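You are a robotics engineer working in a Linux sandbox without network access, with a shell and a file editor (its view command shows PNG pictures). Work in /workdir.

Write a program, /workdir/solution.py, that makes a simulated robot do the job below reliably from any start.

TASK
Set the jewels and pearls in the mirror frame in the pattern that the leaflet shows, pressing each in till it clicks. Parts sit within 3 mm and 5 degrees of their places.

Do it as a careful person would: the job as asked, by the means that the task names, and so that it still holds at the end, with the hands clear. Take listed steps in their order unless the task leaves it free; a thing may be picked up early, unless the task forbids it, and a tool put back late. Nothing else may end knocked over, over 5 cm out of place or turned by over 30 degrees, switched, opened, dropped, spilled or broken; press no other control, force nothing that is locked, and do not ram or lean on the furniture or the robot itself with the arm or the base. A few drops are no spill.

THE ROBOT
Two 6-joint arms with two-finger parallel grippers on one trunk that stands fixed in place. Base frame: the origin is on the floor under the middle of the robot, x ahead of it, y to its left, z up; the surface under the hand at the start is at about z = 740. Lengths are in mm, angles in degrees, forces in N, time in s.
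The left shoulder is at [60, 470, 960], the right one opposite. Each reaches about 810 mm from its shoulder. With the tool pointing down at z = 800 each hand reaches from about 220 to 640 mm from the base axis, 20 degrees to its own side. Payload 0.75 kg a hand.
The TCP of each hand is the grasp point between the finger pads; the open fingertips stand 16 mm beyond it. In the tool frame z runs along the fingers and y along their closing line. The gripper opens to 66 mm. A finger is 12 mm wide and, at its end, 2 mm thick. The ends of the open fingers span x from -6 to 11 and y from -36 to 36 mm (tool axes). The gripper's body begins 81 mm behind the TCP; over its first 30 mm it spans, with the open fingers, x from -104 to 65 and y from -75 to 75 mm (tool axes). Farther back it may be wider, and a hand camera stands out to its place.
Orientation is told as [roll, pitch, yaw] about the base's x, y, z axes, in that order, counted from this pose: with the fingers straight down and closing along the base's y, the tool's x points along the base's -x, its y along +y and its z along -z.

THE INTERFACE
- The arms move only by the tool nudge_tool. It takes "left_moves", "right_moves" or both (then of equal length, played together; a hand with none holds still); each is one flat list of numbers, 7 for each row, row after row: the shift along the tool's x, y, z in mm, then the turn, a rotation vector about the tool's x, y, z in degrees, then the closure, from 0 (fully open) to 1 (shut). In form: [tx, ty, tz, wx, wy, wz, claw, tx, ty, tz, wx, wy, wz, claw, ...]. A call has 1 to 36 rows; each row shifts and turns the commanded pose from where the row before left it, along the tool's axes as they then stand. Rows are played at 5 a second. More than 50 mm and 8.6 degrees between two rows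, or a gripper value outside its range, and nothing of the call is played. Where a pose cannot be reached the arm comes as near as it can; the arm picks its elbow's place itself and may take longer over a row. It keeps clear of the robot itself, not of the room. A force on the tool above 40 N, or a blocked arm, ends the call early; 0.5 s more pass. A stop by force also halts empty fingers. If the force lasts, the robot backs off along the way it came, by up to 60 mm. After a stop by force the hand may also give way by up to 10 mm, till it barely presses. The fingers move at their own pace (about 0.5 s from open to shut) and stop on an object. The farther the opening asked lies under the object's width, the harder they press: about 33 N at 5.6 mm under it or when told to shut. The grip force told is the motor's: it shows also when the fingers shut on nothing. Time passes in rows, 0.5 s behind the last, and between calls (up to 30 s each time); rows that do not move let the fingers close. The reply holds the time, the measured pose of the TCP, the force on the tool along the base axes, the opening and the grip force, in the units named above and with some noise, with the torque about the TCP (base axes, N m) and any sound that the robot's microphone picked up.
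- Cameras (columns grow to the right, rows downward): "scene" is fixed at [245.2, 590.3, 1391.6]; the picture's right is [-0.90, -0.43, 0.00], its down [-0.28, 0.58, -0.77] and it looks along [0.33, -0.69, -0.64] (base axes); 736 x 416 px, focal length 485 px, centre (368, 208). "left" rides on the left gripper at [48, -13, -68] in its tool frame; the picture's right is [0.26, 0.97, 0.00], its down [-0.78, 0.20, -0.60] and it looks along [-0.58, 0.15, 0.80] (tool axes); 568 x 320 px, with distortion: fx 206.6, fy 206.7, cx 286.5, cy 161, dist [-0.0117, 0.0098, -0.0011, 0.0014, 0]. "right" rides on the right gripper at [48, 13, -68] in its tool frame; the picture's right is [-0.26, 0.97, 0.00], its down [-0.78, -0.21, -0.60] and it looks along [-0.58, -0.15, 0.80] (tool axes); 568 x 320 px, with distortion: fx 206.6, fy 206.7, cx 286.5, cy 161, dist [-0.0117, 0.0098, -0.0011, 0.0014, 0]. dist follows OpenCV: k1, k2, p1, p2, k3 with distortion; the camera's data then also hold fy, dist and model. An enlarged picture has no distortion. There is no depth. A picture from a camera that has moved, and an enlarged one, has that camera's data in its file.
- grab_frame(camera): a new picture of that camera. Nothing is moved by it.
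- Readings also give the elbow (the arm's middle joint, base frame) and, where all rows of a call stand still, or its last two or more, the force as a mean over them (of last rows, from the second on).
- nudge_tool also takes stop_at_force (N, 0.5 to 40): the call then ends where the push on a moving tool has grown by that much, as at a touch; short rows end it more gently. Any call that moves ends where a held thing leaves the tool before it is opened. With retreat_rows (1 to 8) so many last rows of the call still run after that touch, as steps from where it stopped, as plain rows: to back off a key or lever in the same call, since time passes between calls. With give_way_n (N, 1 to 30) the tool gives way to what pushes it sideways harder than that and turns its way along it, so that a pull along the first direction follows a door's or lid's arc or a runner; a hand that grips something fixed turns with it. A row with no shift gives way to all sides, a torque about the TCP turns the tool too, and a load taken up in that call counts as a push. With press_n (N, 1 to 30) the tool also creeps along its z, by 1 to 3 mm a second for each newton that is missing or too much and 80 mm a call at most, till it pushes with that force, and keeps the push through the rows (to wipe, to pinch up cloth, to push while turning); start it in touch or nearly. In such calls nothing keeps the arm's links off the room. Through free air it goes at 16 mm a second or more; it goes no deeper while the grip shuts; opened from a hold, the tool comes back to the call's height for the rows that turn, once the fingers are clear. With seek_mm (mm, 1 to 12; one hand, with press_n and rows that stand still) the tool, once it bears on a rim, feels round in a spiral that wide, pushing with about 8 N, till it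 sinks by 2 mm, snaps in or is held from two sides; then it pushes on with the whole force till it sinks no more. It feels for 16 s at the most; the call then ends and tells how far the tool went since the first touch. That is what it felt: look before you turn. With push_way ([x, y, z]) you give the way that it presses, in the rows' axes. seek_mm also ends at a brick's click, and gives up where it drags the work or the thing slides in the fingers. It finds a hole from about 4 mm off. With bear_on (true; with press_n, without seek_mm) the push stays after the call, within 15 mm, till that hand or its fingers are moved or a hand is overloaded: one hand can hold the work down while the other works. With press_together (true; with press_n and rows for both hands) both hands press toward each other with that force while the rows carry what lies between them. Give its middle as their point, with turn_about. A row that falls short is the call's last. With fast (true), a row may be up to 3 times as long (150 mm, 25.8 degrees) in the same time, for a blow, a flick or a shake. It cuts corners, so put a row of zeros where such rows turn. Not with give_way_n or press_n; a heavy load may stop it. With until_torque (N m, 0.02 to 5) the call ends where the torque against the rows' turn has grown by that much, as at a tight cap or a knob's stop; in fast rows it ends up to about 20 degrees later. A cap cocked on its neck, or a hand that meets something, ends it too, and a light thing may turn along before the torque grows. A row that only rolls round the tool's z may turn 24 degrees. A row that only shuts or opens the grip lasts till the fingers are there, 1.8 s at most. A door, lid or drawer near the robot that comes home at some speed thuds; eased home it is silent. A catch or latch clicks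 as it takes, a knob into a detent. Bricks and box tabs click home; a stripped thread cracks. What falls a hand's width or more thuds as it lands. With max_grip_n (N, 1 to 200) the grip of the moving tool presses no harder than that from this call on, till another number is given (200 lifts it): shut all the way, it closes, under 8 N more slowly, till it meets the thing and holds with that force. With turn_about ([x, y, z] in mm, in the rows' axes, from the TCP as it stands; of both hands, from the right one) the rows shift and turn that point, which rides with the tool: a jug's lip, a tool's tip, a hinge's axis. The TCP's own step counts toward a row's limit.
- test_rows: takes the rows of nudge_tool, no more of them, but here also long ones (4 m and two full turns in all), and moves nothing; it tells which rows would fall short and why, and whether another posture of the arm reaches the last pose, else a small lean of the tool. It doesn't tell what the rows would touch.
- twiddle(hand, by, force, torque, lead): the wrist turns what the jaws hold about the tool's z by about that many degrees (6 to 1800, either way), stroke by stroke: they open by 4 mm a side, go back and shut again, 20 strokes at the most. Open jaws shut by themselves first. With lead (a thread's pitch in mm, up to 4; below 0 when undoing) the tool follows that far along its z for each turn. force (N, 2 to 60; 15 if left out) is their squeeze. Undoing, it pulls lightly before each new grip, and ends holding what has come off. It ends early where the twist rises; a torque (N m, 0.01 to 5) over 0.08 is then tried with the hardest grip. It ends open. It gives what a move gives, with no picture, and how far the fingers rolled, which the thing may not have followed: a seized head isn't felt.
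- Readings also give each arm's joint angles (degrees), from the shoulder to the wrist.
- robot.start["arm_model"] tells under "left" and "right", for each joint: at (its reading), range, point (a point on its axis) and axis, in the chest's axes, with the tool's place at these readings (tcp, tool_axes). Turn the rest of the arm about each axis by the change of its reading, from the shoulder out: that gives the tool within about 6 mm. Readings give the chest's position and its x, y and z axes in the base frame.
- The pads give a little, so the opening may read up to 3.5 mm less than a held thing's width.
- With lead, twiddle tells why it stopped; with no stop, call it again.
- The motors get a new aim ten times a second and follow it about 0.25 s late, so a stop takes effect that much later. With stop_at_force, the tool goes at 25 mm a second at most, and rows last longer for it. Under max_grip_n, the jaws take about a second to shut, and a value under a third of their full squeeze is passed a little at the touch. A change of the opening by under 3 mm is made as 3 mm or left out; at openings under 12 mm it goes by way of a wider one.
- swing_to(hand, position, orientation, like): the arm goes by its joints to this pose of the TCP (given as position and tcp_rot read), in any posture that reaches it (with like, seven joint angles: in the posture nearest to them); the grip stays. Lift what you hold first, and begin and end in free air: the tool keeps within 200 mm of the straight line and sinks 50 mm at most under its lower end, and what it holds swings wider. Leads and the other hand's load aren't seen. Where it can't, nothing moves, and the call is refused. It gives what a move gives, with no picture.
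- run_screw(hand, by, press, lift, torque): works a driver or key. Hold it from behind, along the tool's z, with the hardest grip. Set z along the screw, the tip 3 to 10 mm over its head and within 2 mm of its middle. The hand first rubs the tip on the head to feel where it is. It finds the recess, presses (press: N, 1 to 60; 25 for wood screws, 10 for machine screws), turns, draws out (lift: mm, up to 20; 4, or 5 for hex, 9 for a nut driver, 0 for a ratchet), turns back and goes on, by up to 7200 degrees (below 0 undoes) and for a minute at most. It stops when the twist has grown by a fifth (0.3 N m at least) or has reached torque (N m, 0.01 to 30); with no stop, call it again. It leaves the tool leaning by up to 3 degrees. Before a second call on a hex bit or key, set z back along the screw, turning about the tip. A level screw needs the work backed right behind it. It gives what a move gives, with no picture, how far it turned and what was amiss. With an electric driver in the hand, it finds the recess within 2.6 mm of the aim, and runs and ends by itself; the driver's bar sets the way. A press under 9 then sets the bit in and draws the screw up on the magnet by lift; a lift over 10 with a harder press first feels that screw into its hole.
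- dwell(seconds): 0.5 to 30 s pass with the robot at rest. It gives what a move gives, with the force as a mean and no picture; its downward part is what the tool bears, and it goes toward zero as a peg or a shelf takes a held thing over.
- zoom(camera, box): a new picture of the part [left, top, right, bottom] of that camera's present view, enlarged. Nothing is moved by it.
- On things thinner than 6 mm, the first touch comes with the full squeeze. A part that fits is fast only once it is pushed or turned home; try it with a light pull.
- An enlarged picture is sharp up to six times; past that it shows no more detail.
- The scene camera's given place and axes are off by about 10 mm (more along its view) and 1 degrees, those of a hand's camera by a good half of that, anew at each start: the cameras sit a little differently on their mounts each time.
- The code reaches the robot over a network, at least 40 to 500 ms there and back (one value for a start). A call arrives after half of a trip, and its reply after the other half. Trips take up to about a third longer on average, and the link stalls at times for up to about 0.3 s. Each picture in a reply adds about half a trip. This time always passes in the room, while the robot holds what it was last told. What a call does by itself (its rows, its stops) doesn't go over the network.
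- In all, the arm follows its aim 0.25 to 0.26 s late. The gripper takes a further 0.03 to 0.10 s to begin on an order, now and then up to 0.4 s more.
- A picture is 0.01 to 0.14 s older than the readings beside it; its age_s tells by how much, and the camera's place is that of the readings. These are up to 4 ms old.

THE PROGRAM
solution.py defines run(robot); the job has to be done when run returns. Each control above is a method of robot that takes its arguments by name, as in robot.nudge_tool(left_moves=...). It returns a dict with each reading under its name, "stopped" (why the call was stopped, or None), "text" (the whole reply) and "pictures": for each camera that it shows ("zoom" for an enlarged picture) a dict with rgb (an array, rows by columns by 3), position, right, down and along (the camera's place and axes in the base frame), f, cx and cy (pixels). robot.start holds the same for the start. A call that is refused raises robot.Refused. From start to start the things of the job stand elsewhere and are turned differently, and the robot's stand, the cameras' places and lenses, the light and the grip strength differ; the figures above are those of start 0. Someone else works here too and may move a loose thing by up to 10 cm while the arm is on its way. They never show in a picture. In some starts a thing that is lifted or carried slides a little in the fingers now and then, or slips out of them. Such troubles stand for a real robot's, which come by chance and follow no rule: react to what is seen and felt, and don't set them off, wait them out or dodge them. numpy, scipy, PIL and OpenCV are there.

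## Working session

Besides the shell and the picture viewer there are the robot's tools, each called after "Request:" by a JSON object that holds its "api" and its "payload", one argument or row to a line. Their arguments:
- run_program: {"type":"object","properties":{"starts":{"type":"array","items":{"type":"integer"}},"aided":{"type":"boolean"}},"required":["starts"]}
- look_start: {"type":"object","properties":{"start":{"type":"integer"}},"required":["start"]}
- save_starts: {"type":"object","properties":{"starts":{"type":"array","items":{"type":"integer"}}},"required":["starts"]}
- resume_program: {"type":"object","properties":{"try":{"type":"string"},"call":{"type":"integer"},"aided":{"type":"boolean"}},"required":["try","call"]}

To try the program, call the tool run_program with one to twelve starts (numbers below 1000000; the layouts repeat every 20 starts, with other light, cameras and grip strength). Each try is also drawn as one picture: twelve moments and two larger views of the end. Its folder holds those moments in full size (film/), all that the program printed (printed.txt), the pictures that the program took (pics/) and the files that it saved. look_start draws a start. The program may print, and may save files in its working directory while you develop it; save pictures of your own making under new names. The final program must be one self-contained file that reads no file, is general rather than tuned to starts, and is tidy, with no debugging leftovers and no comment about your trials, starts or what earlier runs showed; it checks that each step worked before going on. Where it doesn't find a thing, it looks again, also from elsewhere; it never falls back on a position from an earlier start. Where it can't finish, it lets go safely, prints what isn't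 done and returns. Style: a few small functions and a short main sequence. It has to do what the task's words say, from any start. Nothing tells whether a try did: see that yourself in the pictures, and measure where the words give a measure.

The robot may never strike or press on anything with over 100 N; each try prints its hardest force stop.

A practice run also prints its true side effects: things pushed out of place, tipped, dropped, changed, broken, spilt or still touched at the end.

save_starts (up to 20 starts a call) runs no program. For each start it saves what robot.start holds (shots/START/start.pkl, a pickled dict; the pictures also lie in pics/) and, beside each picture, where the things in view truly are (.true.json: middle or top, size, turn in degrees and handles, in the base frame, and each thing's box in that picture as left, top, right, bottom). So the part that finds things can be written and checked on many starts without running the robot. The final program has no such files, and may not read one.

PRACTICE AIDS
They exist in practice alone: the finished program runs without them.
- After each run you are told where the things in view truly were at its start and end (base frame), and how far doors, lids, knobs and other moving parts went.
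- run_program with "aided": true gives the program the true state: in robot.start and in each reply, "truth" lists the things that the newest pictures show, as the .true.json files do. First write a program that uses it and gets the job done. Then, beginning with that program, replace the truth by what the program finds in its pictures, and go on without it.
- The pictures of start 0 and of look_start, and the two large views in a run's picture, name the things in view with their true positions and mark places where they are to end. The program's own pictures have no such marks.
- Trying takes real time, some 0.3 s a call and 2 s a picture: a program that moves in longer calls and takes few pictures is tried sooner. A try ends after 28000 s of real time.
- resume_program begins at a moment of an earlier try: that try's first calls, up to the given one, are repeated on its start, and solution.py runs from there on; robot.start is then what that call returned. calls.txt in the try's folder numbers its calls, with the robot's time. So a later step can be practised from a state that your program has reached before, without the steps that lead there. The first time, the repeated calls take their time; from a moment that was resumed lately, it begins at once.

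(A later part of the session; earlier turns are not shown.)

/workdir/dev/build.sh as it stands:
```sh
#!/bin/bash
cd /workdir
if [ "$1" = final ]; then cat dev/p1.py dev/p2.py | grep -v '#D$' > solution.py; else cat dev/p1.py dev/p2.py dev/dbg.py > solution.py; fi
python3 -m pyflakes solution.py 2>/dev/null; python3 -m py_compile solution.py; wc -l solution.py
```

```bash
cd /workdir && sed -n 431,850p dev/p2.py; cat dev/dbg.py
```

```text
            return None
        self.belief.learn(H, surprise, play + inv(found.information + 1e-3 * np.eye(6)))
        return arm.true @ inv(true) @ found.pose

    def sight_frame(self, arm):
        """Finds the frame afresh with a hand's camera, from above and then from close by."""
        self.use(arm)
        for attempt, (back, height) in enumerate(((50, 90), (10, 70), (80, 120), (30, 100), (0, 110))):
            if attempt == 3:
                self.locate_frame()
                self.use(arm)
            self.visit(arm, back, height)
            if self.see_frame(arm, arm.look()) is None:
                self.belief.doubt_frame(5, 2)
                view = arm.look()
                guess = find_frame(view, self.belief.x[2] - SEAT_DEPTH)
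                if guess is None:
                    continue
                quarters = round((self.belief.x[3] - heading(guess[:, 0])) / 90)
                if self.see_frame(arm, view, guess @ upright(SEAT_DEPTH * UP, 90 * quarters)) is None:
                    continue
            self.visit(arm, 40 - 10 * attempt, CARRY_HEIGHT)
            if self.see_frame(arm, arm.look()) is not None:
                return
        raise Stuck("the hand's camera doesn't make out the frame")

    def visit(self, arm, back, height):
        """Takes the hand over the frame, on the line from its middle to the shoulder."""
        way = arm.outward(self.belief.frame)
        for tilt, more in sorted(itertools.product(TILTS, (0, 30, 60, 90)), key=sum):
            T = tool_pose(self.belief.x[:3] - (back + more) * way + height * UP, heading(way), tilt)
            if arm.strain(shifted(T, SAG * UP)) < 2:
                return arm.travel(T, self.safe)
        raise Stuck("the frame is out of reach")

    def see_jewel(self, arm, jewel, cov, yaws=(0,), view=None):
        """The jewel as the hand's camera finds it near the given pose, or None."""
        def merit(fitted):
            off_centre = abs(apply(inv(arm.true) @ fitted.pose, 9 * UP)[1])
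            return fitted.support - 0.15 * off_centre * arm.holding

        view = view or arm.look(apply(jewel.pose, 9 * UP), 22 + 3 * np.sqrt(cov[0, 0]))
        found = fit_jewel(view, jewel.kind, jewel.pose, cov, yaws)
        if found.support < 0.45:
            freer = fit_jewel(view, jewel.kind, jewel.pose, 9 * cov, yaws)
            found = freer if merit(freer) > merit(found) + 0.08 else found
        note("   jewel", found.pose[:3, 3], found.step, found.support, "in hand", (inv(arm.true) @ found.pose)[:3, 3], picture(view, None, [(jewel.kind, found.pose)]), truth(self.robot, jewel.kind, arm, False))  #D
        return Jewel(jewel.kind, found.pose) if found.support > 0.2 else None

    def spot(self, view):
        """Brings the list of loose jewels up to date with what a view shows."""
        found = [Jewel(kind, upright(place, self.belief.x[3])) for kind, place in find_jewels(view, self.ground)
                 if view.faces(place) and not self.on_frame(place)]
        found = [j for j in found if not any(same(j, self.seated(s), 35) for s in self.filled)]
        self.loose = found + [j for j in self.loose
                              if not any(same(j, f) for f in found) and not view.shows(j.pose[:3, 3])]
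        note("   spot", len(self.loose), [(j.kind[:2], *j.pose[:2, 3].round().astype(int).tolist()) for j in found], picture(view, None))  #D

    def survey(self, kinds):
        """Lists the loose jewels, looking from more places till those that are needed are seen."""
        spots, self.loose = [np.array([530, y, self.ground]) for y in (0, 250, -250)], []
        for count, view in enumerate(self.lookouts(spots), 1):
            self.spot(view)
            if count >= len(spots) and not any(map(self.lacking, kinds)):
                return

    def lacking(self, kind):
        """Whether fewer jewels of this kind are surely known than it has empty sockets."""
        return sum(j.kind == kind and not self.doubted(j) for j in self.loose) < len(self.empty(kind))

    def doubted(self, jewel):
        """How often a jewel has been tried for in vain at this place."""
        return sum(same(j, jewel, 20) for j in self.misses)

    # ---- planning

    def stances(self, arm, base, opening, square):
        """For each tilt, the best way to pinch at base, clear of the frame and the jewels, and square to it if told."""
        radial, yaw = heading(arm.outward(base)), heading(base[:, 0])
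        if square:
            azimuths = radial + (yaw - radial) % 90 - np.array([0, 90])
        else:
            azimuths = radial + np.array([0, -15, 15, -30, 30, -45, 45])
        hand = np.vstack([finger_shape(s, opening, (0, 8, 16, 24)) for s in (-1, 1)]
                         + [[[66, y - arm.sign * 13, -55] for y in (-22, 0, 22)]])
        others = self.loose + [self.seated(s) for s in self.filled]
        tops = np.array([j.pose[:3, 3] + 21 * UP for j in others if gap(j.pose, base) > 15]
                        + [self.belief.socket(np.multiply(s, 1.08))[:3, 3] - 3 * UP for s in SOCKETS])

        def rate(azimuth, tilt):
            T = pinch_pose(base, Stance(0, azimuth, tilt))
            offsets = apply(T, hand)[:, None] - tops
            room = np.maximum(norm(offsets[..., :2], axis=-1) - 13, offsets[..., 2]).min()
            strain = max(arm.strain(T), arm.strain(shifted(T, CARRY_HEIGHT * UP)))
            twist = abs(azimuth - radial + 2 * arm.sign)
            return Stance(strain + tilt / 2 + tilt ** 2 / 60 + 0.06 * twist + 3 * max(0, 4 - room), azimuth, tilt)

        tilts = TILTS[TILTS <= FRAME_TILT] if self.on_frame(base[:3, 3]) else TILTS
        return [min(rate(azimuth, tilt) for azimuth in azimuths) for tilt in tilts]

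    def easiest(self, T, square=False):
        """The stance and arm that bring shut fingertips to T most easily."""
        options = [(min(self.stances(arm, T, 0, square)), arm) for arm in self.arms]
        return min(options, key=lambda option: option[0].cost - 3 * (option[1] is self.active))

    def carry_plan(self, arm, jewel, target):
        """The cost and the two stances, of equal tilt, to take the jewel and to stand it on the target."""
        pairs = zip(self.stances(arm, jewel.pose, WIDE, jewel.kind in SQUARE),
                    self.stances(arm, target, LOOSE, jewel.kind in SQUARE))
        return min((min(a.cost + b.cost, TOO_FAR), a, b) for a, b in pairs)

    def moves(self, kind):
        """The cheapest pairing of this kind's loose jewels and empty sockets, in the order to do it in."""
        jewels, sockets = [j for j in self.loose if j.kind == kind], self.empty(kind)
        if not jewels:
            return []
        costs = np.array([[[self.carry_plan(arm, j, self.belief.socket(s))[0] for arm in self.arms]
                           for s in sockets] for j in jewels])
        doubts = np.array([[100 * self.doubted(j) + max(0, gap(j.pose, self.belief.frame) - 350)] for j in jewels])
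        moves = [Move(costs[j, s].min(), self.arms[costs[j, s].argmin()], jewels[j], sockets[s])
                 for j, s in zip(*linear_sum_assignment(costs.min(2) + doubts))]
        return sorted(moves, key=lambda m: (m.cost == TOO_FAR, m.arm is not self.active, -m.cost))

    def slide_plan(self, socket, wanted):
        """The cost, shift, stance and arm to slide the frame by a socket without turning it much.

        A socket that leads is drawn the whole way. Any other is moved along its line through the
        frame's middle, and only part of the way if that line points aside.
        """
        hook = self.belief.socket(socket)[:3, 3]
        line = unit(hook - self.belief.x[:3])
        cosine = line @ unit(wanted)
        shift = wanted if cosine > 0.9 else norm(wanted) * cosine ** 5 * line
        stance, arm = max((self.easiest(upright(end, heading(shift)), square=True) for end in (hook, hook + shift)),
                          key=lambda option: option[0])
        return norm(np.cross(wanted, line)) + 0.2 * stance.cost, socket, shift, stance, arm

    # ---- handling

    def approach(self, arm, jewel, target):
        """Takes the open hand near the jewel and finds it there: the jewel as it stands now, or None."""
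        T = pinch_pose(jewel.pose, self.carry_plan(arm, jewel, target)[1])
        arm.opening = WIDE
        arm.travel(shifted(T, (self.safe + 6 - apply(T, TIP)[2]) / T[2, 2] * T[:3, 2]), self.safe)
        self.spot(arm.look())
        jewel = min((j for j in self.loose if same(j, jewel, 35)), key=lambda j: gap(j.pose, jewel.pose), default=jewel)
        self.loose = [j for j in self.loose if not same(j, jewel)]
        askew = 6 if self.on_frame(jewel.pose[:3, 3]) else 0.7
        return self.see_jewel(arm, jewel, spread(4, 4, 2, askew, askew, 8), YAWS[jewel.kind])

    def take(self, arm, jewel, target):
        """Picks the jewel up, to be stood on the target: its pose in the hand and the stance there, or None."""
        jewel = self.approach(arm, jewel, target)
        if jewel is None:
            return None
        cost, stance, setting = self.carry_plan(arm, jewel, target)
        note("take", jewel.kind, cost, stance, setting)  #D
        if cost == TOO_FAR:
            return None
        arm.settle(pinch_pose(jewel.pose, stance), 14, 4, tries=1)
        for attempt in range(5):
            jewel = self.see_jewel(arm, jewel, spread(2, 2, 1.5, 0.7, 0.7, 2))
            if jewel is None:
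                return None
            T = pinch_pose(jewel.pose, stance)
            miss = difference(T, arm.true, TIP)
            note("   miss", miss)  #D
            if norm(miss[:2]) < 1.6 + 0.3 * attempt and abs(miss[2] + 0.5) < 1.4 + 0.2 * attempt:
                break
            arm.settle(T, 3, 1.2, tries=3)
            arm.lower(apply(T, TIP)[2])
        arm.grip(0)
        if not arm.holding:
            return None
        self.origin = arm.true
        self.vacated.append(upright(jewel.pose[:3, 3]))
        jewel = self.see_jewel(arm, jewel, spread(1.5, 1.5, 1, 0.7, 0.7, 6)) or jewel
        return inv(arm.true) @ jewel.pose, setting

    def aim(self, arm, kind, held, socket, stance):
        """Holds the jewel just over its socket: its pose in the hand and the socket's pose, or None if it's lost."""
        goal, height = self.belief.socket(socket), 12
        for attempt in range(6):
            tolerance, tries = (0.7, 5) if height < 12 else (4, 1)
            arm.settle(setting_pose(kind, held, goal, stance), height, tolerance, tries)
            if not arm.holding:
                return None
            view = arm.look(apply(arm.true @ held, 5 * UP), 36)
            jewel = self.see_jewel(arm, Jewel(kind, arm.true @ held), spread(0.3, 0.3, 2, 0.7, 0.7, 2), view=view)
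            held = inv(arm.true) @ jewel.pose if jewel else held
            frame = self.see_frame_past(arm, kind, held, view if height < 12 else arm.look())
            if frame is None:
                self.belief.doubt_frame(3, 1)
                frame = self.see_frame_past(arm, kind, held, arm.look())
            if frame is None:
                self.sight_frame(arm)
                goal, height = self.belief.socket(socket), 12
                arm.travel(setting_pose(kind, held, goal, stance), self.safe, 25)
                continue
            goal = shifted(self.belief.socket(socket, frame), -CREEP * arm.outward(goal))
            aside, over = arm.miss(setting_pose(kind, held, goal, stance))
            _m = inv(goal) @ arm.true @ held  #D
            note("   foot", _m[:3, 3], np.degrees(_m[:2, 2]), "aside", aside, "grip height", apply(inv(held), TIP))  #D
            if height < 12 and norm(aside[:2]) < 0.75 + 0.1 * attempt and over < 11:
                return held, goal
            height = 5
        return (held, goal) if height < 12 else None

    def see_frame_past(self, arm, kind, held, view):
        view.hide(apply(arm.true @ held, SHAPES[kind] * 1.05))
        return self.see_frame(arm, view)

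    def insert(self, arm, socket, held, stance):
        """Stands the held jewel in its socket, presses it and lets go; False if it didn't get there."""
        kind = self.pattern[socket]
        self.belief.forget(socket)
        arm.travel(setting_pose(kind, held, self.belief.socket(socket), stance), self.safe, 25)
        for _ in range(3):
            arm.rise(self.belief.x[2] + 12)
            aimed = arm.holding and self.aim(arm, kind, held, socket, stance)
            if not aimed:
                return False
            held, goal = aimed
            contact = arm.touch(apply(setting_pose(kind, held, goal, stance), TIP)[2] - 2)
            note("   touched", (inv(goal) @ arm.true @ held)[:3, 3])  #D
            if gap(arm.true @ held, goal) < 3:
                arm.push(contact, 9)
            self.belief.doubt_frame(1.5, 0.6)
            note("   sunk", (inv(goal) @ arm.true @ held)[:3, 3], truth(self.robot, kind, arm))  #D
            if (inv(goal) @ arm.true @ held)[2, 3] < -1.2 or socket in self.belief.clicked:
                break
            arm.push(contact, 0)
        self.press(arm, contact, socket, 24)
        note("   pressed", socket in self.belief.clicked, truth(self.robot, kind, arm))  #D
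        arm.opening = LOOSE
        arm.push(contact, 0)
        arm.rise(self.safe)
        return True

    def press(self, arm, contact, socket, limit):
        """Pushes harder and harder till the socket clicks or the force is at its limit, then eases off."""
        for force in range(16, 46, 4):
            if socket in self.belief.clicked or arm.load > limit or not arm.push(contact, force):
                break
        arm.push(contact, 7)

    def press_home(self, socket):
        """Presses on a jewel that sits in its socket with the shut fingertips."""
        stance, arm = self.easiest(self.belief.socket(socket))
        top = SHAPES[self.pattern[socket]][:, 2].max() - 2
        self.use(arm)
        arm.opening = LOOSE
        arm.travel(pinch_pose(self.belief.socket(socket), stance, top), self.safe)
        arm.settle(pinch_pose(self.belief.socket(socket), stance, top), 10, 4, tries=1)
        T = pinch_pose(self.belief.socket(socket, self.see_frame(arm, arm.look())), stance, top)
        arm.opening = 0
        arm.settle(T, 5, 1)
        contact = arm.touch(apply(T, TIP)[2])
        self.press(arm, contact, socket, 28)
        note("   pressed home", socket in self.belief.clicked, picture(arm.look(arm.tip, 40), None))  #D
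        self.belief.doubt_frame(1.5, 0.6)
        arm.rise(self.safe)

    def let_go(self, arm):
        """Puts down what the hand still holds, opens it and lifts it clear; True if there was something."""
        if arm.holding:
            arm.travel(self.origin, self.safe, 25)
            arm.settle(self.origin, 6, 2, tries=2)
            arm.touch(apply(self.origin, TIP)[2])
        held = arm.holding
        arm.grip(max(arm.width, LOOSE))
        arm.rise(self.safe)
        return held

    def lay_aside(self, jewel):
        """Takes a jewel that lies askew or far out to a free place where one stood before; True if it got there."""
        spots = [T for T in self.vacated + [j.pose for j in self.misses]
                 if not self.on_frame(T[:3, 3], 40) and all(gap(T, j.pose) > 45 for j in self.loose)]
        cost, spot, arm = min(((self.carry_plan(a, jewel, T)[0], T, a) for T in spots for a in self.arms),
                              key=lambda option: option[0], default=(TOO_FAR, None, None))
        note("===== aside", cost, jewel.kind, jewel.pose[:3, 3], spot is not None and spot[:3, 3])  #D
        for _ in range(3 if cost < TOO_FAR else 0):
            self.use(arm)
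            taken = self.take(arm, jewel, spot)
            if taken:
                self.origin = setting_pose(jewel.kind, taken[0], spot, taken[1])
            if self.let_go(arm):
                self.loose.append(Jewel(jewel.kind, spot))
                self.misses = [j for j in self.misses if gap(j.pose, spot) > 20]
                return True
        self.misses.append(jewel)
        return False

    def secure(self):
        """Presses home what hasn't clicked or has popped out again, and lays aside what won't go home."""
        tries = Counter()
        while self.filled - self.belief.clicked:
            suspects = [s for s in itertools.chain(*self.belief.pops, self.filled - self.belief.clicked)
                        if s in self.filled]
            socket = min(suspects, key=lambda s: tries[s])
            tries[socket] += 1
            if tries[socket] <= 3:
                self.press_home(socket)
            else:
                self.filled.remove(socket)
                self.belief.forget(socket)
                if not self.lay_aside(self.seated(socket)):
                    raise Stuck(f"the jewel at {socket} won't go home")

    def set_jewel(self, arm, jewel, socket):
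        """Takes one jewel to its socket and presses it in."""
        self.use(arm)
        note("=====", arm.side, jewel.kind, jewel.pose[:2, 3], socket)  #D
        taken = self.take(arm, jewel, self.belief.socket(socket))
        if taken is None:
            self.misses.append(jewel)
        if taken and self.insert(arm, socket, *taken):
            self.filled.add(socket)
        else:
            note("LOST", truth(self.robot, None, arm), picture(arm.look(), None))  #D
            self.let_go(arm)
        self.secure()
        note("RESULT", socket, socket in self.filled, truth(self.robot, jewel.kind, arm))  #D

    def set_jewels(self, leave=()):
        """Fills the sockets kind by kind, but for those to leave; tries again for jewels that were missed or lost."""
        tries, may_slide = Counter(), bool(leave)
        while kind := next((k for k in STEPS if set(self.empty(k)) - set(leave)), None):
            tries[kind] += 1
            if tries[kind] > 14:
                raise Stuck(f"not every {kind} jewel could be set")
            if self.lacking(kind):
                self.survey([kind])
            moves = [move for move in self.moves(kind) if move.socket not in leave]
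            if not moves:
                self.loose = [j for j in self.loose if j.kind != kind]
            elif moves[-1].cost < TOO_FAR:
                self.set_jewel(*moves[0][1:])
            elif may_slide:
                self.slide_frame(WORK_SPOT, 5)
                may_slide = False
            else:
                self.lay_aside(moves[-1].jewel)

    def slide_frame(self, goal, tolerance):
        """Hooks the shut fingers into an empty socket and slides the frame's middle to the goal."""
        for attempt in range(5):
            wanted = np.r_[goal - self.belief.x[:2], 0]
            note("===== slide", wanted, self.belief.x[:4])  #D
            if norm(wanted) < tolerance:
                return
            _, socket, shift, stance, arm = min(self.slide_plan(s, wanted) for s in SOCKETS if s not in self.filled)
            note("   hook", socket, shift, stance, arm.side)  #D
            self.use(arm)
            arm.opening = LOOSE
            arm.travel(pinch_pose(self.belief.socket(socket), stance), self.safe)
            hook = self.belief.socket(socket, self.see_frame(arm, arm.look()))
            arm.opening = 0
            arm.settle(pinch_pose(hook, stance, -SEAT_DEPTH), 9, 2.5)
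            moved = arm.shove(arm.touch(hook[2, 3] - SEAT_DEPTH), shift + HOOK_PLAY * unit(shift), 6 + attempt)
            self.belief.x[:2] += moved[:2] * (1 - HOOK_PLAY / max(norm(moved), HOOK_PLAY))
            self.belief.doubt_frame(6, 3)
            arm.rise(self.safe)
            arm.opening = LOOSE
            self.sight_frame(arm)
            self.secure()
        if norm(goal - self.belief.x[:2]) > NEAR_ENOUGH:
            raise Stuck("the frame doesn't slide")

    def get_ready(self):
        """Measures the cameras, reads the leaflet and finds the frame."""
        for arm in self.arms:
            arm.calibrate()
        self.read_leaflet()
        self.locate_frame()
        rough = self.belief.frame
        for arm in self.arms:
            self.sight_frame(arm)
        self.scene_error = (self.belief.frame - rough)[:3, 3] * [1, 1, 0]
        self.home = self.belief.x[:2].copy()

    @property
    def displaced(self):
        return self.home is not None and norm(self.home - self.belief.x[:2]) > NEAR_ENOUGH

    def finish(self):
        """Lets go, puts the frame back if it is still out of its place, and takes the hands clear."""
        with suppress(Stuck, self.robot.Refused):
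            if self.active:
                self.let_go(self.active)
            if self.displaced and len(self.filled) < len(SOCKETS):
                self.slide_frame(self.home, 15)
        with suppress(Stuck, self.robot.Refused):
            self.use(None)

    def report(self):
        left = [f"{self.pattern.get(s, 'jewel')} at {s}" for s in SOCKETS if s not in self.belief.clicked]
        left += ["putting the frame back"] * int(self.displaced)
        print(f"Not done: {', '.join(left)}." if left else "Every jewel has clicked in its place.")


def run(robot):
    job = Job(robot)
    try:
        job.get_ready()
        job.slide_frame(WORK_SPOT, 9)
        job.survey(STEPS)
        hooks = sorted(job.empty(STEPS[-1]), key=lambda socket: job.belief.socket(socket)[0, 3])[:2]
        job.set_jewels(leave=hooks)  # the nearest two stay empty, to slide the frame back by
        job.slide_frame(job.home, 15)
        job.set_jewels()
    except (Stuck, robot.Refused) as reason:
        print(f"Stopped: {reason}.")
        note("! Stopped", reason)  #D
    job.finish()
    job.report()
    note("END", sorted(set(SOCKETS) - job.belief.clicked), job.belief.x[:4], truth(robot, None, None), picture(job.scene(job.belief.x[:3], 150), None))  #D


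import pickle as _pk, traceback as _tb, sys as _sys
np.set_printoptions(precision=1, suppress=True, linewidth=250, legacy='1.25')
_OUT = open("out.txt", "w"); _LOG = []; _N = [0]; _T = [0.]; _LAST = [None]
def _fmt(x):
    if isinstance(x, Stance): return '(%.0f az%.0f t%d)' % x
    return '%.2f' % x if isinstance(x, (float, np.floating)) else str(x)
def note(*a): _OUT.write(" ".join(_fmt(x) for x in a) + "\n"); _OUT.flush()
def trace(arm, r):
    fr = _sys._getframe(2); tag = fr.f_code.co_name; _T[0] = r['time']
    extra = [l for l in r['text'].split('\n') if not l.startswith(('left_', 'right_', 'time', 'chest', 'left joints', 'right joints', 'stops so far'))]
    _LOG.append(dict(side=arm.side, cmd=arm.command, r={k: v for k, v in r.items() if k not in ('pictures', 'truth')}, tag=tag, true=arm.true))
    note('.' + tag, arm.side[0], '%.0f' % r['time'], 'tip', arm.tip, 'lag', difference(arm.read, arm.command, TIP), 'F', np.array(r[arm.side + '_force']), 'w', arm.width, *extra)
def picture(v, F, jew=()):
    im = (v.raw * (0.7 + 0.3 * v.free[..., None])).astype(np.uint8)
    pts = [(u, (255, 0, 0)) for o in (-1, 1) for u in v.project(apply(F, RIMS[0] + o * RIMS[1]))] if F is not None else []
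    for k, T in jew: pts += [(u, (0, 255, 0)) for u in v.project(outline(v, apply(T, SHAPES[k]))[0])]
    for u, c in pts:
        u = np.round(u).astype(int)
        if 0 <= u[0] < im.shape[1] and 0 <= u[1] < im.shape[0]: im[u[1], u[0]] = c
    _N[0] += 1; cv2.imwrite('d%03d.jpg' % _N[0], np.ascontiguousarray(im[..., ::-1]), [1, 92, cv2.IMWRITE_JPEG_SAMPLING_FACTOR, cv2.IMWRITE_JPEG_SAMPLING_FACTOR_444])
    return 'd%03d' % _N[0]
def truth(robot, kind, arm, fresh=True):
    if 'truth' not in robot.start: return ''
    if not fresh: r = _LAST[0]
    elif kind is None: r = robot.grab_frame(camera='scene')
    else: r = robot.grab_frame(camera=arm.side)
    T = r.get('truth') or []
    T = T['things'] if isinstance(T, dict) and 'things' in T else T
    if kind is not None: T = sorted([t for t in T if kind in t['name']], key=lambda t: norm(np.array(t['centre'][:2]) - arm.tip[:2]))[:1]
    return ' '.join('%s(%d,%d,%d y%d t%s)' % (t['name'].split()[1][:4], *t['centre'], t.get('yaw', 0), t.get('tilt')) for t in T)
class _Robot:
    def __init__(s, r): s._r = r
    def __getattr__(s, k): return getattr(s._r, k)
    def zoom(s, **a): _LAST[0] = s._r.zoom(**a); return _LAST[0]
_fj, _ff = fit_jewel, fit_frame
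def _keep(fn, name):
    def wrapped(view, *a):
        out = fn(view, *a)
        _FITS.append(dict(name=name, n=_N[0] + 1, png=cv2.imencode('.png', view.raw)[1], f=view.f, centre=view.centre, T=view.T, free=np.packbits(view.free > .5), args=a, out=tuple(out), tool=getattr(view, 'tool', None), truth=_LAST[0].get('truth') if _LAST[0] else None))
        return out
    return wrapped
_FITS = []
fit_jewel, fit_frame, find_jewels = _keep(_fj, 'jewel'), _keep(_ff, 'frame'), _keep(find_jewels, 'spot')
_run = run
def run(robot):
    try: _run(_Robot(robot))
    except Exception: note(_tb.format_exc()); print('CRASH')
    finally:
        _pk.dump(_LOG, open('log.pkl', 'wb'))
        for k in range(0, len(_FITS), 20): _pk.dump(_FITS[k:k + 20], open('fits%02d.pkl' % (k // 20), 'wb'))
```

```bash
cd /workdir && dev/build.sh
```

```text
1401 solution.py
```

Request:
{"api": "run_program", "payload": {
  "starts": [140,126,152,153,154,155,156,157,158,159],
  "aided": false
}}

```text
start 140: the program ran to its end; ended at 2059 s after 1465 calls; force stops 0; side effects: none; picture: runs/022_start140/film.png
truly, at the start (base frame, mm): square purple jewel middle [485.0, 215.0, 758.0], turned -90.0 degrees; dome pearl middle [615.0, -235.0, 759.0], turned -90.0 degrees; round pink jewel middle [485.0, 275.0, 758.0], turned -90.0 degrees; dome pearl middle [615.0, 275.0, 759.0], turned -90.0 degrees; square purple jewel middle [550.0, 155.0, 758.0], turned -90.0 degrees; round blue jewel middle [550.0, -175.0, 758.0], turned -90.0 degrees; round blue jewel middle [485.0, 155.0, 758.0], turned -90.0 degrees; dome pearl middle [550.0, 275.0, 759.0], turned -90.0 degrees; dome pearl middle [550.0, 215.0, 759.0], turned -90.0 degrees; round pink jewel middle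 [550.0, -295.0, 758.0], turned -90.0 degrees; round pink jewel middle [485.0, -295.0, 758.0], turned -90.0 degrees; square purple jewel middle [615.0, -295.0, 758.0], turned -90.0 degrees; round blue jewel middle [550.0, -235.0, 758.0], turned -90.0 degrees; dome pearl middle [615.0, 155.0, 759.0], turned -90.0 degrees; round blue jewel middle [485.0, -235.0, 758.0], turned -90.0 degrees; square purple jewel middle [615.0, 215.0, 758.0], turned -90.0 degrees
truly, at the end (base frame, mm): square purple jewel middle [473.0, 61.0, 769.0], turned -178.0 degrees; dome pearl middle [639.0, -49.0, 770.0], turned -75.0 degrees; round pink jewel middle [512.0, 64.0, 769.0], turned -110.0 degrees; dome pearl middle [635.0, 31.0, 770.0], turned -111.0 degrees; square purple jewel middle [632.0, 71.0, 769.0], turned -86.0 degrees; round blue jewel middle [602.0, -91.0, 769.0], turned -81.0 degrees; round blue jewel middle [592.0, 68.0, 769.0], turned -92.0 degrees; dome pearl middle [477.0, -19.0, 770.0], turned -124.0 degrees; dome pearl middle [552.0, 66.0, 770.0], turned -107.0 degrees; round pink jewel middle [637.0, -9.0, 769.0], turned -113.0 degrees; round pink jewel middle [522.0, -96.0, 769.0], turned 42.0 degrees; square purple jewel middle [642.0, -89.0, 769.0], turned -87.0 degrees; round blue jewel middle [475.0, 21.0, 769.0], turned -66.0 degrees; dome pearl middle [562.0, -94.0, 770.0], turned -83.0 degrees; round blue jewel middle [480.0, -58.0, 769.0], turned -75.0 degrees; square purple jewel middle [482.0, -98.0, 769.0], turned -176.0 degrees
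Every jewel has clicked in its place.

start 126: the program ran to its end; ended at 863 s after 713 calls; force stops 0; side effects: none; picture: runs/022_start126/film.png
truly, at the start (base frame, mm): square purple jewel middle [485.0, 215.0, 758.0], turned -90.0 degrees; dome pearl middle [615.0, -235.0, 759.0], turned -90.0 degrees; round pink jewel middle [485.0, 275.0, 758.0], turned -90.0 degrees; dome pearl middle [615.0, 275.0, 759.0], turned -90.0 degrees; square purple jewel middle [550.0, 155.0, 758.0], turned -90.0 degrees; round blue jewel middle [550.0, -175.0, 758.0], turned -90.0 degrees; round blue jewel middle [485.0, 155.0, 758.0], turned -90.0 degrees; dome pearl middle [550.0, 275.0, 759.0], turned -90.0 degrees; dome pearl middle [550.0, 215.0, 759.0], turned -90.0 degrees; round pink jewel middle [550.0, -295.0, 758.0], turned -90.0 degrees; round pink jewel middle [485.0, -295.0, 758.0], turned -90.0 degrees; square purple jewel middle [615.0, -295.0, 758.0], turned -90.0 degrees; round blue jewel middle [550.0, -235.0, 758.0], turned -90.0 degrees; dome pearl middle [615.0, 155.0, 759.0], turned -90.0 degrees; round blue jewel middle [485.0, -235.0, 758.0], turned -90.0 degrees; square purple jewel middle [615.0, 215.0, 758.0], turned -90.0 degrees
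truly, at the end (base frame, mm): square purple jewel middle [473.0, 55.0, 769.0], turned -174.0 degrees; dome pearl middle [644.0, -48.0, 770.0], turned -82.0 degrees; round pink jewel middle [512.0, 59.0, 769.0], turned -108.0 degrees; dome pearl middle [636.0, 32.0, 770.0], turned -109.0 degrees; square purple jewel middle [632.0, 71.0, 769.0], turned -83.0 degrees; round blue jewel middle [608.0, -92.0, 769.0], turned -79.0 degrees; round blue jewel middle [592.0, 67.0, 769.0], turned -90.0 degrees; dome pearl middle [481.0, -25.0, 770.0], turned -119.0 degrees; dome pearl middle [552.0, 63.0, 770.0], turned -102.0 degrees; round pink jewel middle [640.0, -8.0, 769.0], turned -131.0 degrees; round pink jewel middle [529.0, -100.0, 769.0], turned -63.0 degrees; square purple jewel middle [648.0, -88.0, 769.0], turned -85.0 degrees; round blue jewel middle [477.0, 15.0, 769.0], turned -66.0 degrees; dome pearl middle [568.0, -96.0, 770.0], turned -79.0 degrees; round blue jewel middle [485.0, -64.0, 769.0], turned -76.0 degrees; square purple jewel middle [489.0, -104.0, 769.0], turned -176.0 degrees
Every jewel has clicked in its place.

start 152: the program ran to its end; ended at 959 s after 784 calls; force stops 1, the hardest at 40 N; side effects: none; picture: runs/022_start152/film.png
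truly, at the start (base frame, mm): square purple jewel middle [485.0, 215.0, 758.0], turned -90.0 degrees; dome pearl middle [615.0, -235.0, 759.0], turned -90.0 degrees; round pink jewel middle [485.0, 275.0, 758.0], turned -90.0 degrees; dome pearl middle [615.0, 275.0, 759.0], turned -90.0 degrees; square purple jewel middle [550.0, 155.0, 758.0], turned -90.0 degrees; round blue jewel middle [550.0, -175.0, 758.0], turned -90.0 degrees; round blue jewel middle [485.0, 155.0, 758.0], turned -90.0 degrees; dome pearl middle [550.0, 275.0, 759.0], turned -90.0 degrees; dome pearl middle [550.0, 215.0, 759.0], turned -90.0 degrees; round pink jewel middle [550.0, -295.0, 758.0], turned -90.0 degrees; round pink jewel middle [485.0, -295.0, 758.0], turned -90.0 degrees; square purple jewel middle [615.0, -295.0, 758.0], turned -90.0 degrees; round blue jewel middle [550.0, -235.0, 758.0], turned -90.0 degrees; dome pearl middle [615.0, 155.0, 759.0], turned -90.0 degrees; round blue jewel middle [485.0, -235.0, 758.0], turned -90.0 degrees; square purple jewel middle [615.0, 215.0, 758.0], turned -90.0 degrees
truly, at the end (base frame, mm): square purple jewel middle [468.0, 51.0, 769.0], turned -175.0 degrees; dome pearl middle [637.0, -55.0, 770.0], turned -72.0 degrees; round pink jewel middle [485.0, 275.0, 758.0], turned -90.0 degrees; dome pearl middle [615.0, 275.0, 759.0], turned -90.0 degrees; square purple jewel middle [481.0, -108.0, 769.0], turned -174.0 degrees; round blue jewel middle [550.0, -175.0, 758.0], turned -90.0 degrees; round blue jewel middle [560.0, -102.0, 768.0], turned -91.0 degrees; dome pearl middle [550.0, 275.0, 759.0], turned -90.0 degrees; dome pearl middle [550.0, 215.0, 759.0], turned -90.0 degrees; round pink jewel middle [550.0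, -295.0, 758.0], turned -90.0 degrees; round pink jewel middle [485.0, -295.0, 758.0], turned -90.0 degrees; square purple jewel middle [640.0, -95.0, 769.0], turned -85.0 degrees; round blue jewel middle [550.0, -235.0, 758.0], turned -90.0 degrees; dome pearl middle [615.0, 155.0, 759.0], turned -90.0 degrees; round blue jewel middle [485.0, -235.0, 758.0], turned -90.0 degrees; square purple jewel middle [627.0, 64.0, 769.0], turned -86.0 degrees
Stopped: the jewel at (0, -2) won't go home.
Not done: blue at (-2, -1), pearl at (-2, 0), blue at (-2, 1), pink at (-1, -2), pink at (-1, 2), pearl at (0, -2), pearl at (0, 2), blue at (1, -2), blue at (1, 2), pink at (2, 0), pearl at (2, 1).

start 153: the program ran to its end; ended at 819 s after 679 calls; force stops 0; side effects: none; picture: runs/022_start153/film.png
truly, at the start (base frame, mm): square purple jewel middle [485.0, 215.0, 758.0], turned -90.0 degrees; dome pearl middle [615.0, -235.0, 759.0], turned -90.0 degrees; round pink jewel middle [485.0, 275.0, 758.0], turned -90.0 degrees; dome pearl middle [615.0, 275.0, 759.0], turned -90.0 degrees; square purple jewel middle [550.0, 155.0, 758.0], turned -90.0 degrees; round blue jewel middle [550.0, -175.0, 758.0], turned -90.0 degrees; round blue jewel middle [485.0, 155.0, 758.0], turned -90.0 degrees; dome pearl middle [550.0, 275.0, 759.0], turned -90.0 degrees; dome pearl middle [550.0, 215.0, 759.0], turned -90.0 degrees; round pink jewel middle [550.0, -295.0, 758.0], turned -90.0 degrees; round pink jewel middle [485.0, -295.0, 758.0], turned -90.0 degrees; square purple jewel middle [615.0, -295.0, 758.0], turned -90.0 degrees; round blue jewel middle [550.0, -235.0, 758.0], turned -90.0 degrees; dome pearl middle [615.0, 155.0,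 759.0], turned -90.0 degrees; round blue jewel middle [485.0, -235.0, 758.0], turned -90.0 degrees; square purple jewel middle [615.0, 215.0, 758.0], turned -90.0 degrees
truly, at the end (base frame, mm): square purple jewel middle [466.0, 56.0, 769.0], turned -173.0 degrees; dome pearl middle [640.0, -42.0, 770.0], turned -85.0 degrees; round pink jewel middle [505.0, 62.0, 769.0], turned -107.0 degrees; dome pearl middle [630.0, 37.0, 770.0], turned -107.0 degrees; square purple jewel middle [624.0, 77.0, 769.0], turned -82.0 degrees; round blue jewel middle [605.0, -87.0, 769.0], turned -77.0 degrees; round blue jewel middle [585.0, 72.0, 769.0], turned -88.0 degrees; dome pearl middle [476.0, -23.0, 770.0], turned -118.0 degrees; dome pearl middle [545.0, 67.0, 770.0], turned -101.0 degrees; round pink jewel middle [635.0, -2.0, 769.0], turned -109.0 degrees; round pink jewel middle [526.0, -97.0, 769.0], turned -62.0 degrees; square purple jewel middle [645.0, -82.0, 769.0], turned -83.0 degrees; round blue jewel middle [471.0, 17.0, 769.0], turned -65.0 degrees; dome pearl middle [566.0, -92.0, 770.0], turned -108.0 degrees; round blue jewel middle [481.0, -63.0, 769.0], turned -75.0 degrees; square purple jewel middle [486.0, -102.0, 769.0], turned -171.0 degrees
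Every jewel has clicked in its place.

start 154: the program ran to its end; ended at 975 s after 709 calls; force stops 0; side effects: none; picture: runs/022_start154/film.png
truly, at the start (base frame, mm): square purple jewel middle [485.0, 215.0, 758.0], turned -90.0 degrees; dome pearl middle [615.0, -235.0, 759.0], turned -90.0 degrees; round pink jewel middle [485.0, 275.0, 758.0], turned -90.0 degrees; dome pearl middle [615.0, 275.0, 759.0], turned -90.0 degrees; square purple jewel middle [550.0, 155.0, 758.0], turned -90.0 degrees; round blue jewel middle [550.0, -175.0, 758.0], turned -90.0 degrees; round blue jewel middle [485.0, 155.0, 758.0], turned -90.0 degrees; dome pearl middle [550.0, 275.0, 759.0], turned -90.0 degrees; dome pearl middle [550.0, 215.0, 759.0], turned -90.0 degrees; round pink jewel middle [550.0, -295.0, 758.0], turned -90.0 degrees; round pink jewel middle [485.0, -295.0, 758.0], turned -90.0 degrees; square purple jewel middle [615.0, -295.0, 758.0], turned -90.0 degrees; round blue jewel middle [550.0, -235.0, 758.0], turned -90.0 degrees; dome pearl middle [615.0, 155.0, 759.0], turned -90.0 degrees; round blue jewel middle [485.0, -235.0, 758.0], turned -90.0 degrees; square purple jewel middle [615.0, 215.0, 758.0], turned -90.0 degrees
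truly, at the end (base frame, mm): square purple jewel middle [470.0, 56.0, 769.0], turned -176.0 degrees; dome pearl middle [637.0, -53.0, 770.0], turned -75.0 degrees; round pink jewel middle [509.0, 59.0, 769.0], turned -113.0 degrees; dome pearl middle [632.0, 27.0, 770.0], turned -112.0 degrees; square purple jewel middle [629.0, 66.0, 769.0], turned -86.0 degrees; round blue jewel middle [599.0, -96.0, 769.0], turned -82.0 degrees; round blue jewel middle [589.0, 64.0, 769.0], turned -93.0 degrees; dome pearl middle [475.0, -23.0, 770.0], turned -125.0 degrees; dome pearl middle [549.0, 61.0, 770.0], turned -106.0 degrees; round pink jewel middle [634.0, -13.0, 769.0], turned -115.0 degrees; round pink jewel middle [520.0, -101.0, 769.0], turned -68.0 degrees; square purple jewel middle [639.0, -93.0, 769.0], turned -87.0 degrees; round blue jewel middle [472.0, 17.0, 769.0], turned -66.0 degrees; dome pearl middle [559.0, -98.0, 770.0], turned -83.0 degrees; round blue jewel middle [477.0, -63.0, 769.0], turned -75.0 degrees; square purple jewel middle [480.0, -103.0, 769.0], turned -175.0 degrees
Every jewel has clicked in its place.

start 155: the program ran to its end; ended at 910 s after 698 calls; force stops 0; side effects: none; picture: runs/022_start155/film.png
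truly, at the start (base frame, mm): square purple jewel middle [485.0, 215.0, 758.0], turned -90.0 degrees; dome pearl middle [615.0, -235.0, 759.0], turned -90.0 degrees; round pink jewel middle [485.0, 275.0, 758.0], turned -90.0 degrees; dome pearl middle [615.0, 275.0, 759.0], turned -90.0 degrees; square purple jewel middle [550.0, 155.0, 758.0], turned -90.0 degrees; round blue jewel middle [550.0, -175.0, 758.0], turned -90.0 degrees; round blue jewel middle [485.0, 155.0, 758.0], turned -90.0 degrees; dome pearl middle [550.0, 275.0, 759.0], turned -90.0 degrees; dome pearl middle [550.0, 215.0, 759.0], turned -90.0 degrees; round pink jewel middle [550.0, -295.0, 758.0], turned -90.0 degrees; round pink jewel middle [485.0, -295.0, 758.0], turned -90.0 degrees; square purple jewel middle [615.0, -295.0, 758.0], turned -90.0 degrees; round blue jewel middle [550.0, -235.0, 758.0], turned -90.0 degrees; dome pearl middle [615.0, 155.0, 759.0], turned -90.0 degrees; round blue jewel middle [485.0, -235.0, 758.0], turned -90.0 degrees; square purple jewel middle [615.0, 215.0, 758.0], turned -90.0 degrees
truly, at the end (base frame, mm): square purple jewel middle [472.0, 57.0, 769.0], turned -175.0 degrees; dome pearl middle [642.0, -48.0, 770.0], turned -72.0 degrees; round pink jewel middle [512.0, 60.0, 769.0], turned -110.0 degrees; dome pearl middle [635.0, 31.0, 770.0], turned -110.0 degrees; square purple jewel middle [486.0, -103.0, 769.0], turned -176.0 degrees; round blue jewel middle [476.0, 17.0, 769.0], turned -72.0 degrees; round blue jewel middle [592.0, 67.0, 769.0], turned -91.0 degrees; dome pearl middle [552.0, 64.0, 770.0], turned -110.0 degrees; dome pearl middle [479.0, -23.0, 770.0], turned -114.0 degrees; round pink jewel middle [639.0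, -9.0, 769.0], turned -123.0 degrees; round pink jewel middle [526.0, -99.0, 769.0], turned -65.0 degrees; square purple jewel middle [646.0, -88.0, 769.0], turned -85.0 degrees; round blue jewel middle [606.0, -92.0, 769.0], turned -74.0 degrees; dome pearl middle [566.0, -95.0, 770.0], turned -95.0 degrees; round blue jewel middle [483.0, -63.0, 769.0], turned -75.0 degrees; square purple jewel middle [631.0, 71.0, 769.0], turned -85.0 degrees
Every jewel has clicked in its place.

start 156: the program ran to its end; ended at 897 s after 732 calls; force stops 0; side effects: none; picture: runs/022_start156/film.png
truly, at the start (base frame, mm): square purple jewel middle [485.0, 215.0, 758.0], turned -90.0 degrees; dome pearl middle [615.0, -235.0, 759.0], turned -90.0 degrees; round pink jewel middle [485.0, 275.0, 758.0], turned -90.0 degrees; dome pearl middle [615.0, 275.0, 759.0], turned -90.0 degrees; square purple jewel middle [550.0, 155.0, 758.0], turned -90.0 degrees; round blue jewel middle [550.0, -175.0, 758.0], turned -90.0 degrees; round blue jewel middle [485.0, 155.0, 758.0], turned -90.0 degrees; dome pearl middle [550.0, 275.0, 759.0], turned -90.0 degrees; dome pearl middle [550.0, 215.0, 759.0], turned -90.0 degrees; round pink jewel middle [550.0, -295.0, 758.0], turned -90.0 degrees; round pink jewel middle [485.0, -295.0, 758.0], turned -90.0 degrees; square purple jewel middle [615.0, -295.0, 758.0], turned -90.0 degrees; round blue jewel middle [550.0, -235.0, 758.0], turned -90.0 degrees; dome pearl middle [615.0, 155.0, 759.0], turned -90.0 degrees; round blue jewel middle [485.0, -235.0, 758.0], turned -90.0 degrees; square purple jewel middle [615.0, 215.0, 758.0], turned -90.0 degrees
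truly, at the end (base frame, mm): square purple jewel middle [484.0, 62.0, 769.0], turned -178.0 degrees; dome pearl middle [649.0, -51.0, 770.0], turned -92.0 degrees; round pink jewel middle [524.0, 64.0, 769.0], turned -115.0 degrees; dome pearl middle [646.0, 29.0, 770.0], turned -114.0 degrees; square purple jewel middle [644.0, 69.0, 769.0], turned -88.0 degrees; round blue jewel middle [610.0, -93.0, 769.0], turned -84.0 degrees; round blue jewel middle [604.0, 67.0, 769.0], turned -96.0 degrees; dome pearl middle [564.0, 65.0, 770.0], turned -116.0 degrees; dome pearl middle [487.0, -18.0, 770.0], turned -119.0 degrees; round pink jewel middle [647.0, -11.0, 769.0], turned -100.0 degrees; round pink jewel middle [530.0, -96.0, 769.0], turned -70.0 degrees; square purple jewel middle [650.0, -91.0, 769.0], turned -88.0 degrees; round blue jewel middle [486.0, 22.0, 769.0], turned -82.0 degrees; dome pearl middle [570.0, -94.0, 770.0], turned -85.0 degrees; round blue jewel middle [489.0, -58.0, 769.0], turned -75.0 degrees; square purple jewel middle [490.0, -98.0, 769.0], turned -178.0 degrees
Every jewel has clicked in its place.

start 157: the program ran to its end; ended at 1182 s after 776 calls; force stops 0; side effects: none; picture: runs/022_start157/film.png
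truly, at the start (base frame, mm): square purple jewel middle [485.0, 215.0, 758.0], turned -90.0 degrees; dome pearl middle [615.0, -235.0, 759.0], turned -90.0 degrees; round pink jewel middle [485.0, 275.0, 758.0], turned -90.0 degrees; dome pearl middle [615.0, 275.0, 759.0], turned -90.0 degrees; square purple jewel middle [550.0, 155.0, 758.0], turned -90.0 degrees; round blue jewel middle [550.0, -175.0, 758.0], turned -90.0 degrees; round blue jewel middle [485.0, 155.0, 758.0], turned -90.0 degrees; dome pearl middle [550.0, 275.0, 759.0], turned -90.0 degrees; dome pearl middle [550.0, 215.0, 759.0], turned -90.0 degrees; round pink jewel middle [550.0, -295.0, 758.0], turned -90.0 degrees; round pink jewel middle [485.0, -295.0, 758.0], turned -90.0 degrees; square purple jewel middle [615.0, -295.0, 758.0], turned -90.0 degrees; round blue jewel middle [550.0, -235.0, 758.0], turned -90.0 degrees; dome pearl middle [615.0, 155.0, 759.0], turned -90.0 degrees; round blue jewel middle [485.0, -235.0, 758.0], turned -90.0 degrees; square purple jewel middle [615.0, 215.0, 758.0], turned -90.0 degrees
truly, at the end (base frame, mm): square purple jewel middle [470.0, 52.0, 769.0], turned -175.0 degrees; dome pearl middle [637.0, -57.0, 770.0], turned -71.0 degrees; round pink jewel middle [509.0, 55.0, 769.0], turned -110.0 degrees; dome pearl middle [632.0, 23.0, 770.0], turned -111.0 degrees; square purple jewel middle [629.0, 63.0, 769.0], turned -85.0 degrees; round blue jewel middle [472.0, 12.0, 769.0], turned -72.0 degrees; round blue jewel middle [589.0, 60.0, 769.0], turned -91.0 degrees; dome pearl middle [475.0, -28.0, 770.0], turned -122.0 degrees; dome pearl middle [549.0, 58.0, 770.0], turned -104.0 degrees; round pink jewel middle [635.0, -17.0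, 769.0], turned -120.0 degrees; round pink jewel middle [520.0, -105.0, 769.0], turned -62.0 degrees; square purple jewel middle [640.0, -97.0, 769.0], turned -86.0 degrees; round blue jewel middle [600.0, -99.0, 769.0], turned -74.0 degrees; dome pearl middle [560.0, -102.0, 770.0], turned -81.0 degrees; round blue jewel middle [478.0, -68.0, 769.0], turned -75.0 degrees; square purple jewel middle [480.0, -107.0, 769.0], turned -178.0 degrees
Every jewel has clicked in its place.

start 158: the program ran to its end; ended at 850 s after 690 calls; force stops 0; side effects: none; picture: runs/022_start158/film.png
truly, at the start (base frame, mm): square purple jewel middle [485.0, 215.0, 758.0], turned -90.0 degrees; dome pearl middle [615.0, -235.0, 759.0], turned -90.0 degrees; round pink jewel middle [485.0, 275.0, 758.0], turned -90.0 degrees; dome pearl middle [615.0, 275.0, 759.0], turned -90.0 degrees; square purple jewel middle [550.0, 155.0, 758.0], turned -90.0 degrees; round blue jewel middle [550.0, -175.0, 758.0], turned -90.0 degrees; round blue jewel middle [485.0, 155.0, 758.0], turned -90.0 degrees; dome pearl middle [550.0, 275.0, 759.0], turned -90.0 degrees; dome pearl middle [550.0, 215.0, 759.0], turned -90.0 degrees; round pink jewel middle [550.0, -295.0, 758.0], turned -90.0 degrees; round pink jewel middle [485.0, -295.0, 758.0], turned -90.0 degrees; square purple jewel middle [615.0, -295.0, 758.0], turned -90.0 degrees; round blue jewel middle [550.0, -235.0, 758.0], turned -90.0 degrees; dome pearl middle [615.0, 155.0, 759.0], turned -90.0 degrees; round blue jewel middle [485.0, -235.0, 758.0], turned -90.0 degrees; square purple jewel middle [615.0, 215.0, 758.0], turned -90.0 degrees
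truly, at the end (base frame, mm): square purple jewel middle [485.0, 68.0, 769.0], turned 180.0 degrees; dome pearl middle [642.0, -55.0, 770.0], turned -70.0 degrees; round pink jewel middle [525.0, 67.0, 769.0], turned -110.0 degrees; dome pearl middle [561.0, -93.0, 770.0], turned -93.0 degrees; square purple jewel middle [481.0, -92.0, 769.0], turned 177.0 degrees; round blue jewel middle [601.0, -94.0, 769.0], turned -81.0 degrees; round blue jewel middle [604.0, 66.0, 769.0], turned -93.0 degrees; dome pearl middle [564.0, 67.0, 770.0], turned -112.0 degrees; dome pearl middle [483.0, -12.0, 770.0], turned -116.0 degrees; round pink jewel middle [643.0, -15.0, 769.0], turned -113.0 degrees; round pink jewel middle [521.0, -93.0, 769.0], turned -66.0 degrees; square purple jewel middle [641.0, -95.0, 769.0], turned -91.0 degrees; round blue jewel middle [484.0, 28.0, 769.0], turned -81.0 degrees; dome pearl middle [644.0, 25.0, 770.0], turned -116.0 degrees; round blue jewel middle [482.0, -52.0, 769.0], turned -74.0 degrees; square purple jewel middle [644.0, 65.0, 769.0], turned -91.0 degrees
Every jewel has clicked in its place.

start 159: the program ran to its end; ended at 908 s after 679 calls; force stops 0; side effects: none; picture: runs/022_start159/film.png
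truly, at the start (base frame, mm): square purple jewel middle [485.0, 215.0, 758.0], turned -90.0 degrees; dome pearl middle [615.0, -235.0, 759.0], turned -90.0 degrees; round pink jewel middle [485.0, 275.0, 758.0], turned -90.0 degrees; dome pearl middle [615.0, 275.0, 759.0], turned -90.0 degrees; square purple jewel middle [550.0, 155.0, 758.0], turned -90.0 degrees; round blue jewel middle [550.0, -175.0, 758.0], turned -90.0 degrees; round blue jewel middle [485.0, 155.0, 758.0], turned -90.0 degrees; dome pearl middle [550.0, 275.0, 759.0], turned -90.0 degrees; dome pearl middle [550.0, 215.0, 759.0], turned -90.0 degrees; round pink jewel middle [550.0, -295.0, 758.0], turned -90.0 degrees; round pink jewel middle [485.0, -295.0, 758.0], turned -90.0 degrees; square purple jewel middle [615.0, -295.0, 758.0], turned -90.0 degrees; round blue jewel middle [550.0, -235.0, 758.0], turned -90.0 degrees; dome pearl middle [615.0, 155.0, 759.0], turned -90.0 degrees; round blue jewel middle [485.0, -235.0, 758.0], turned -90.0 degrees; square purple jewel middle [615.0, 215.0, 758.0], turned -90.0 degrees
truly, at the end (base frame, mm): square purple jewel middle [466.0, 52.0, 769.0], turned -174.0 degrees; dome pearl middle [638.0, -50.0, 770.0], turned -70.0 degrees; round pink jewel middle [506.0, 57.0, 769.0], turned -107.0 degrees; dome pearl middle [562.0, -98.0, 770.0], turned -89.0 degrees; square purple jewel middle [483.0, -107.0, 769.0], turned -175.0 degrees; round blue jewel middle [602.0, -94.0, 769.0], turned -78.0 degrees; round blue jewel middle [586.0, 65.0, 769.0], turned -88.0 degrees; dome pearl middle [546.0, 61.0, 770.0], turned -107.0 degrees; dome pearl middle [475.0, -27.0, 770.0], turned -112.0 degrees; round pink jewel middle [634.0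, -11.0, 769.0], turned -111.0 degrees; round pink jewel middle [523.0, -103.0, 769.0], turned -63.0 degrees; square purple jewel middle [642.0, -90.0, 769.0], turned -85.0 degrees; round blue jewel middle [479.0, -67.0, 769.0], turned -71.0 degrees; dome pearl middle [630.0, 29.0, 770.0], turned -97.0 degrees; round blue jewel middle [470.0, 13.0, 769.0], turned -69.0 degrees; square purple jewel middle [625.0, 69.0, 769.0], turned -84.0 degrees
Every jewel has clicked in its place.
```

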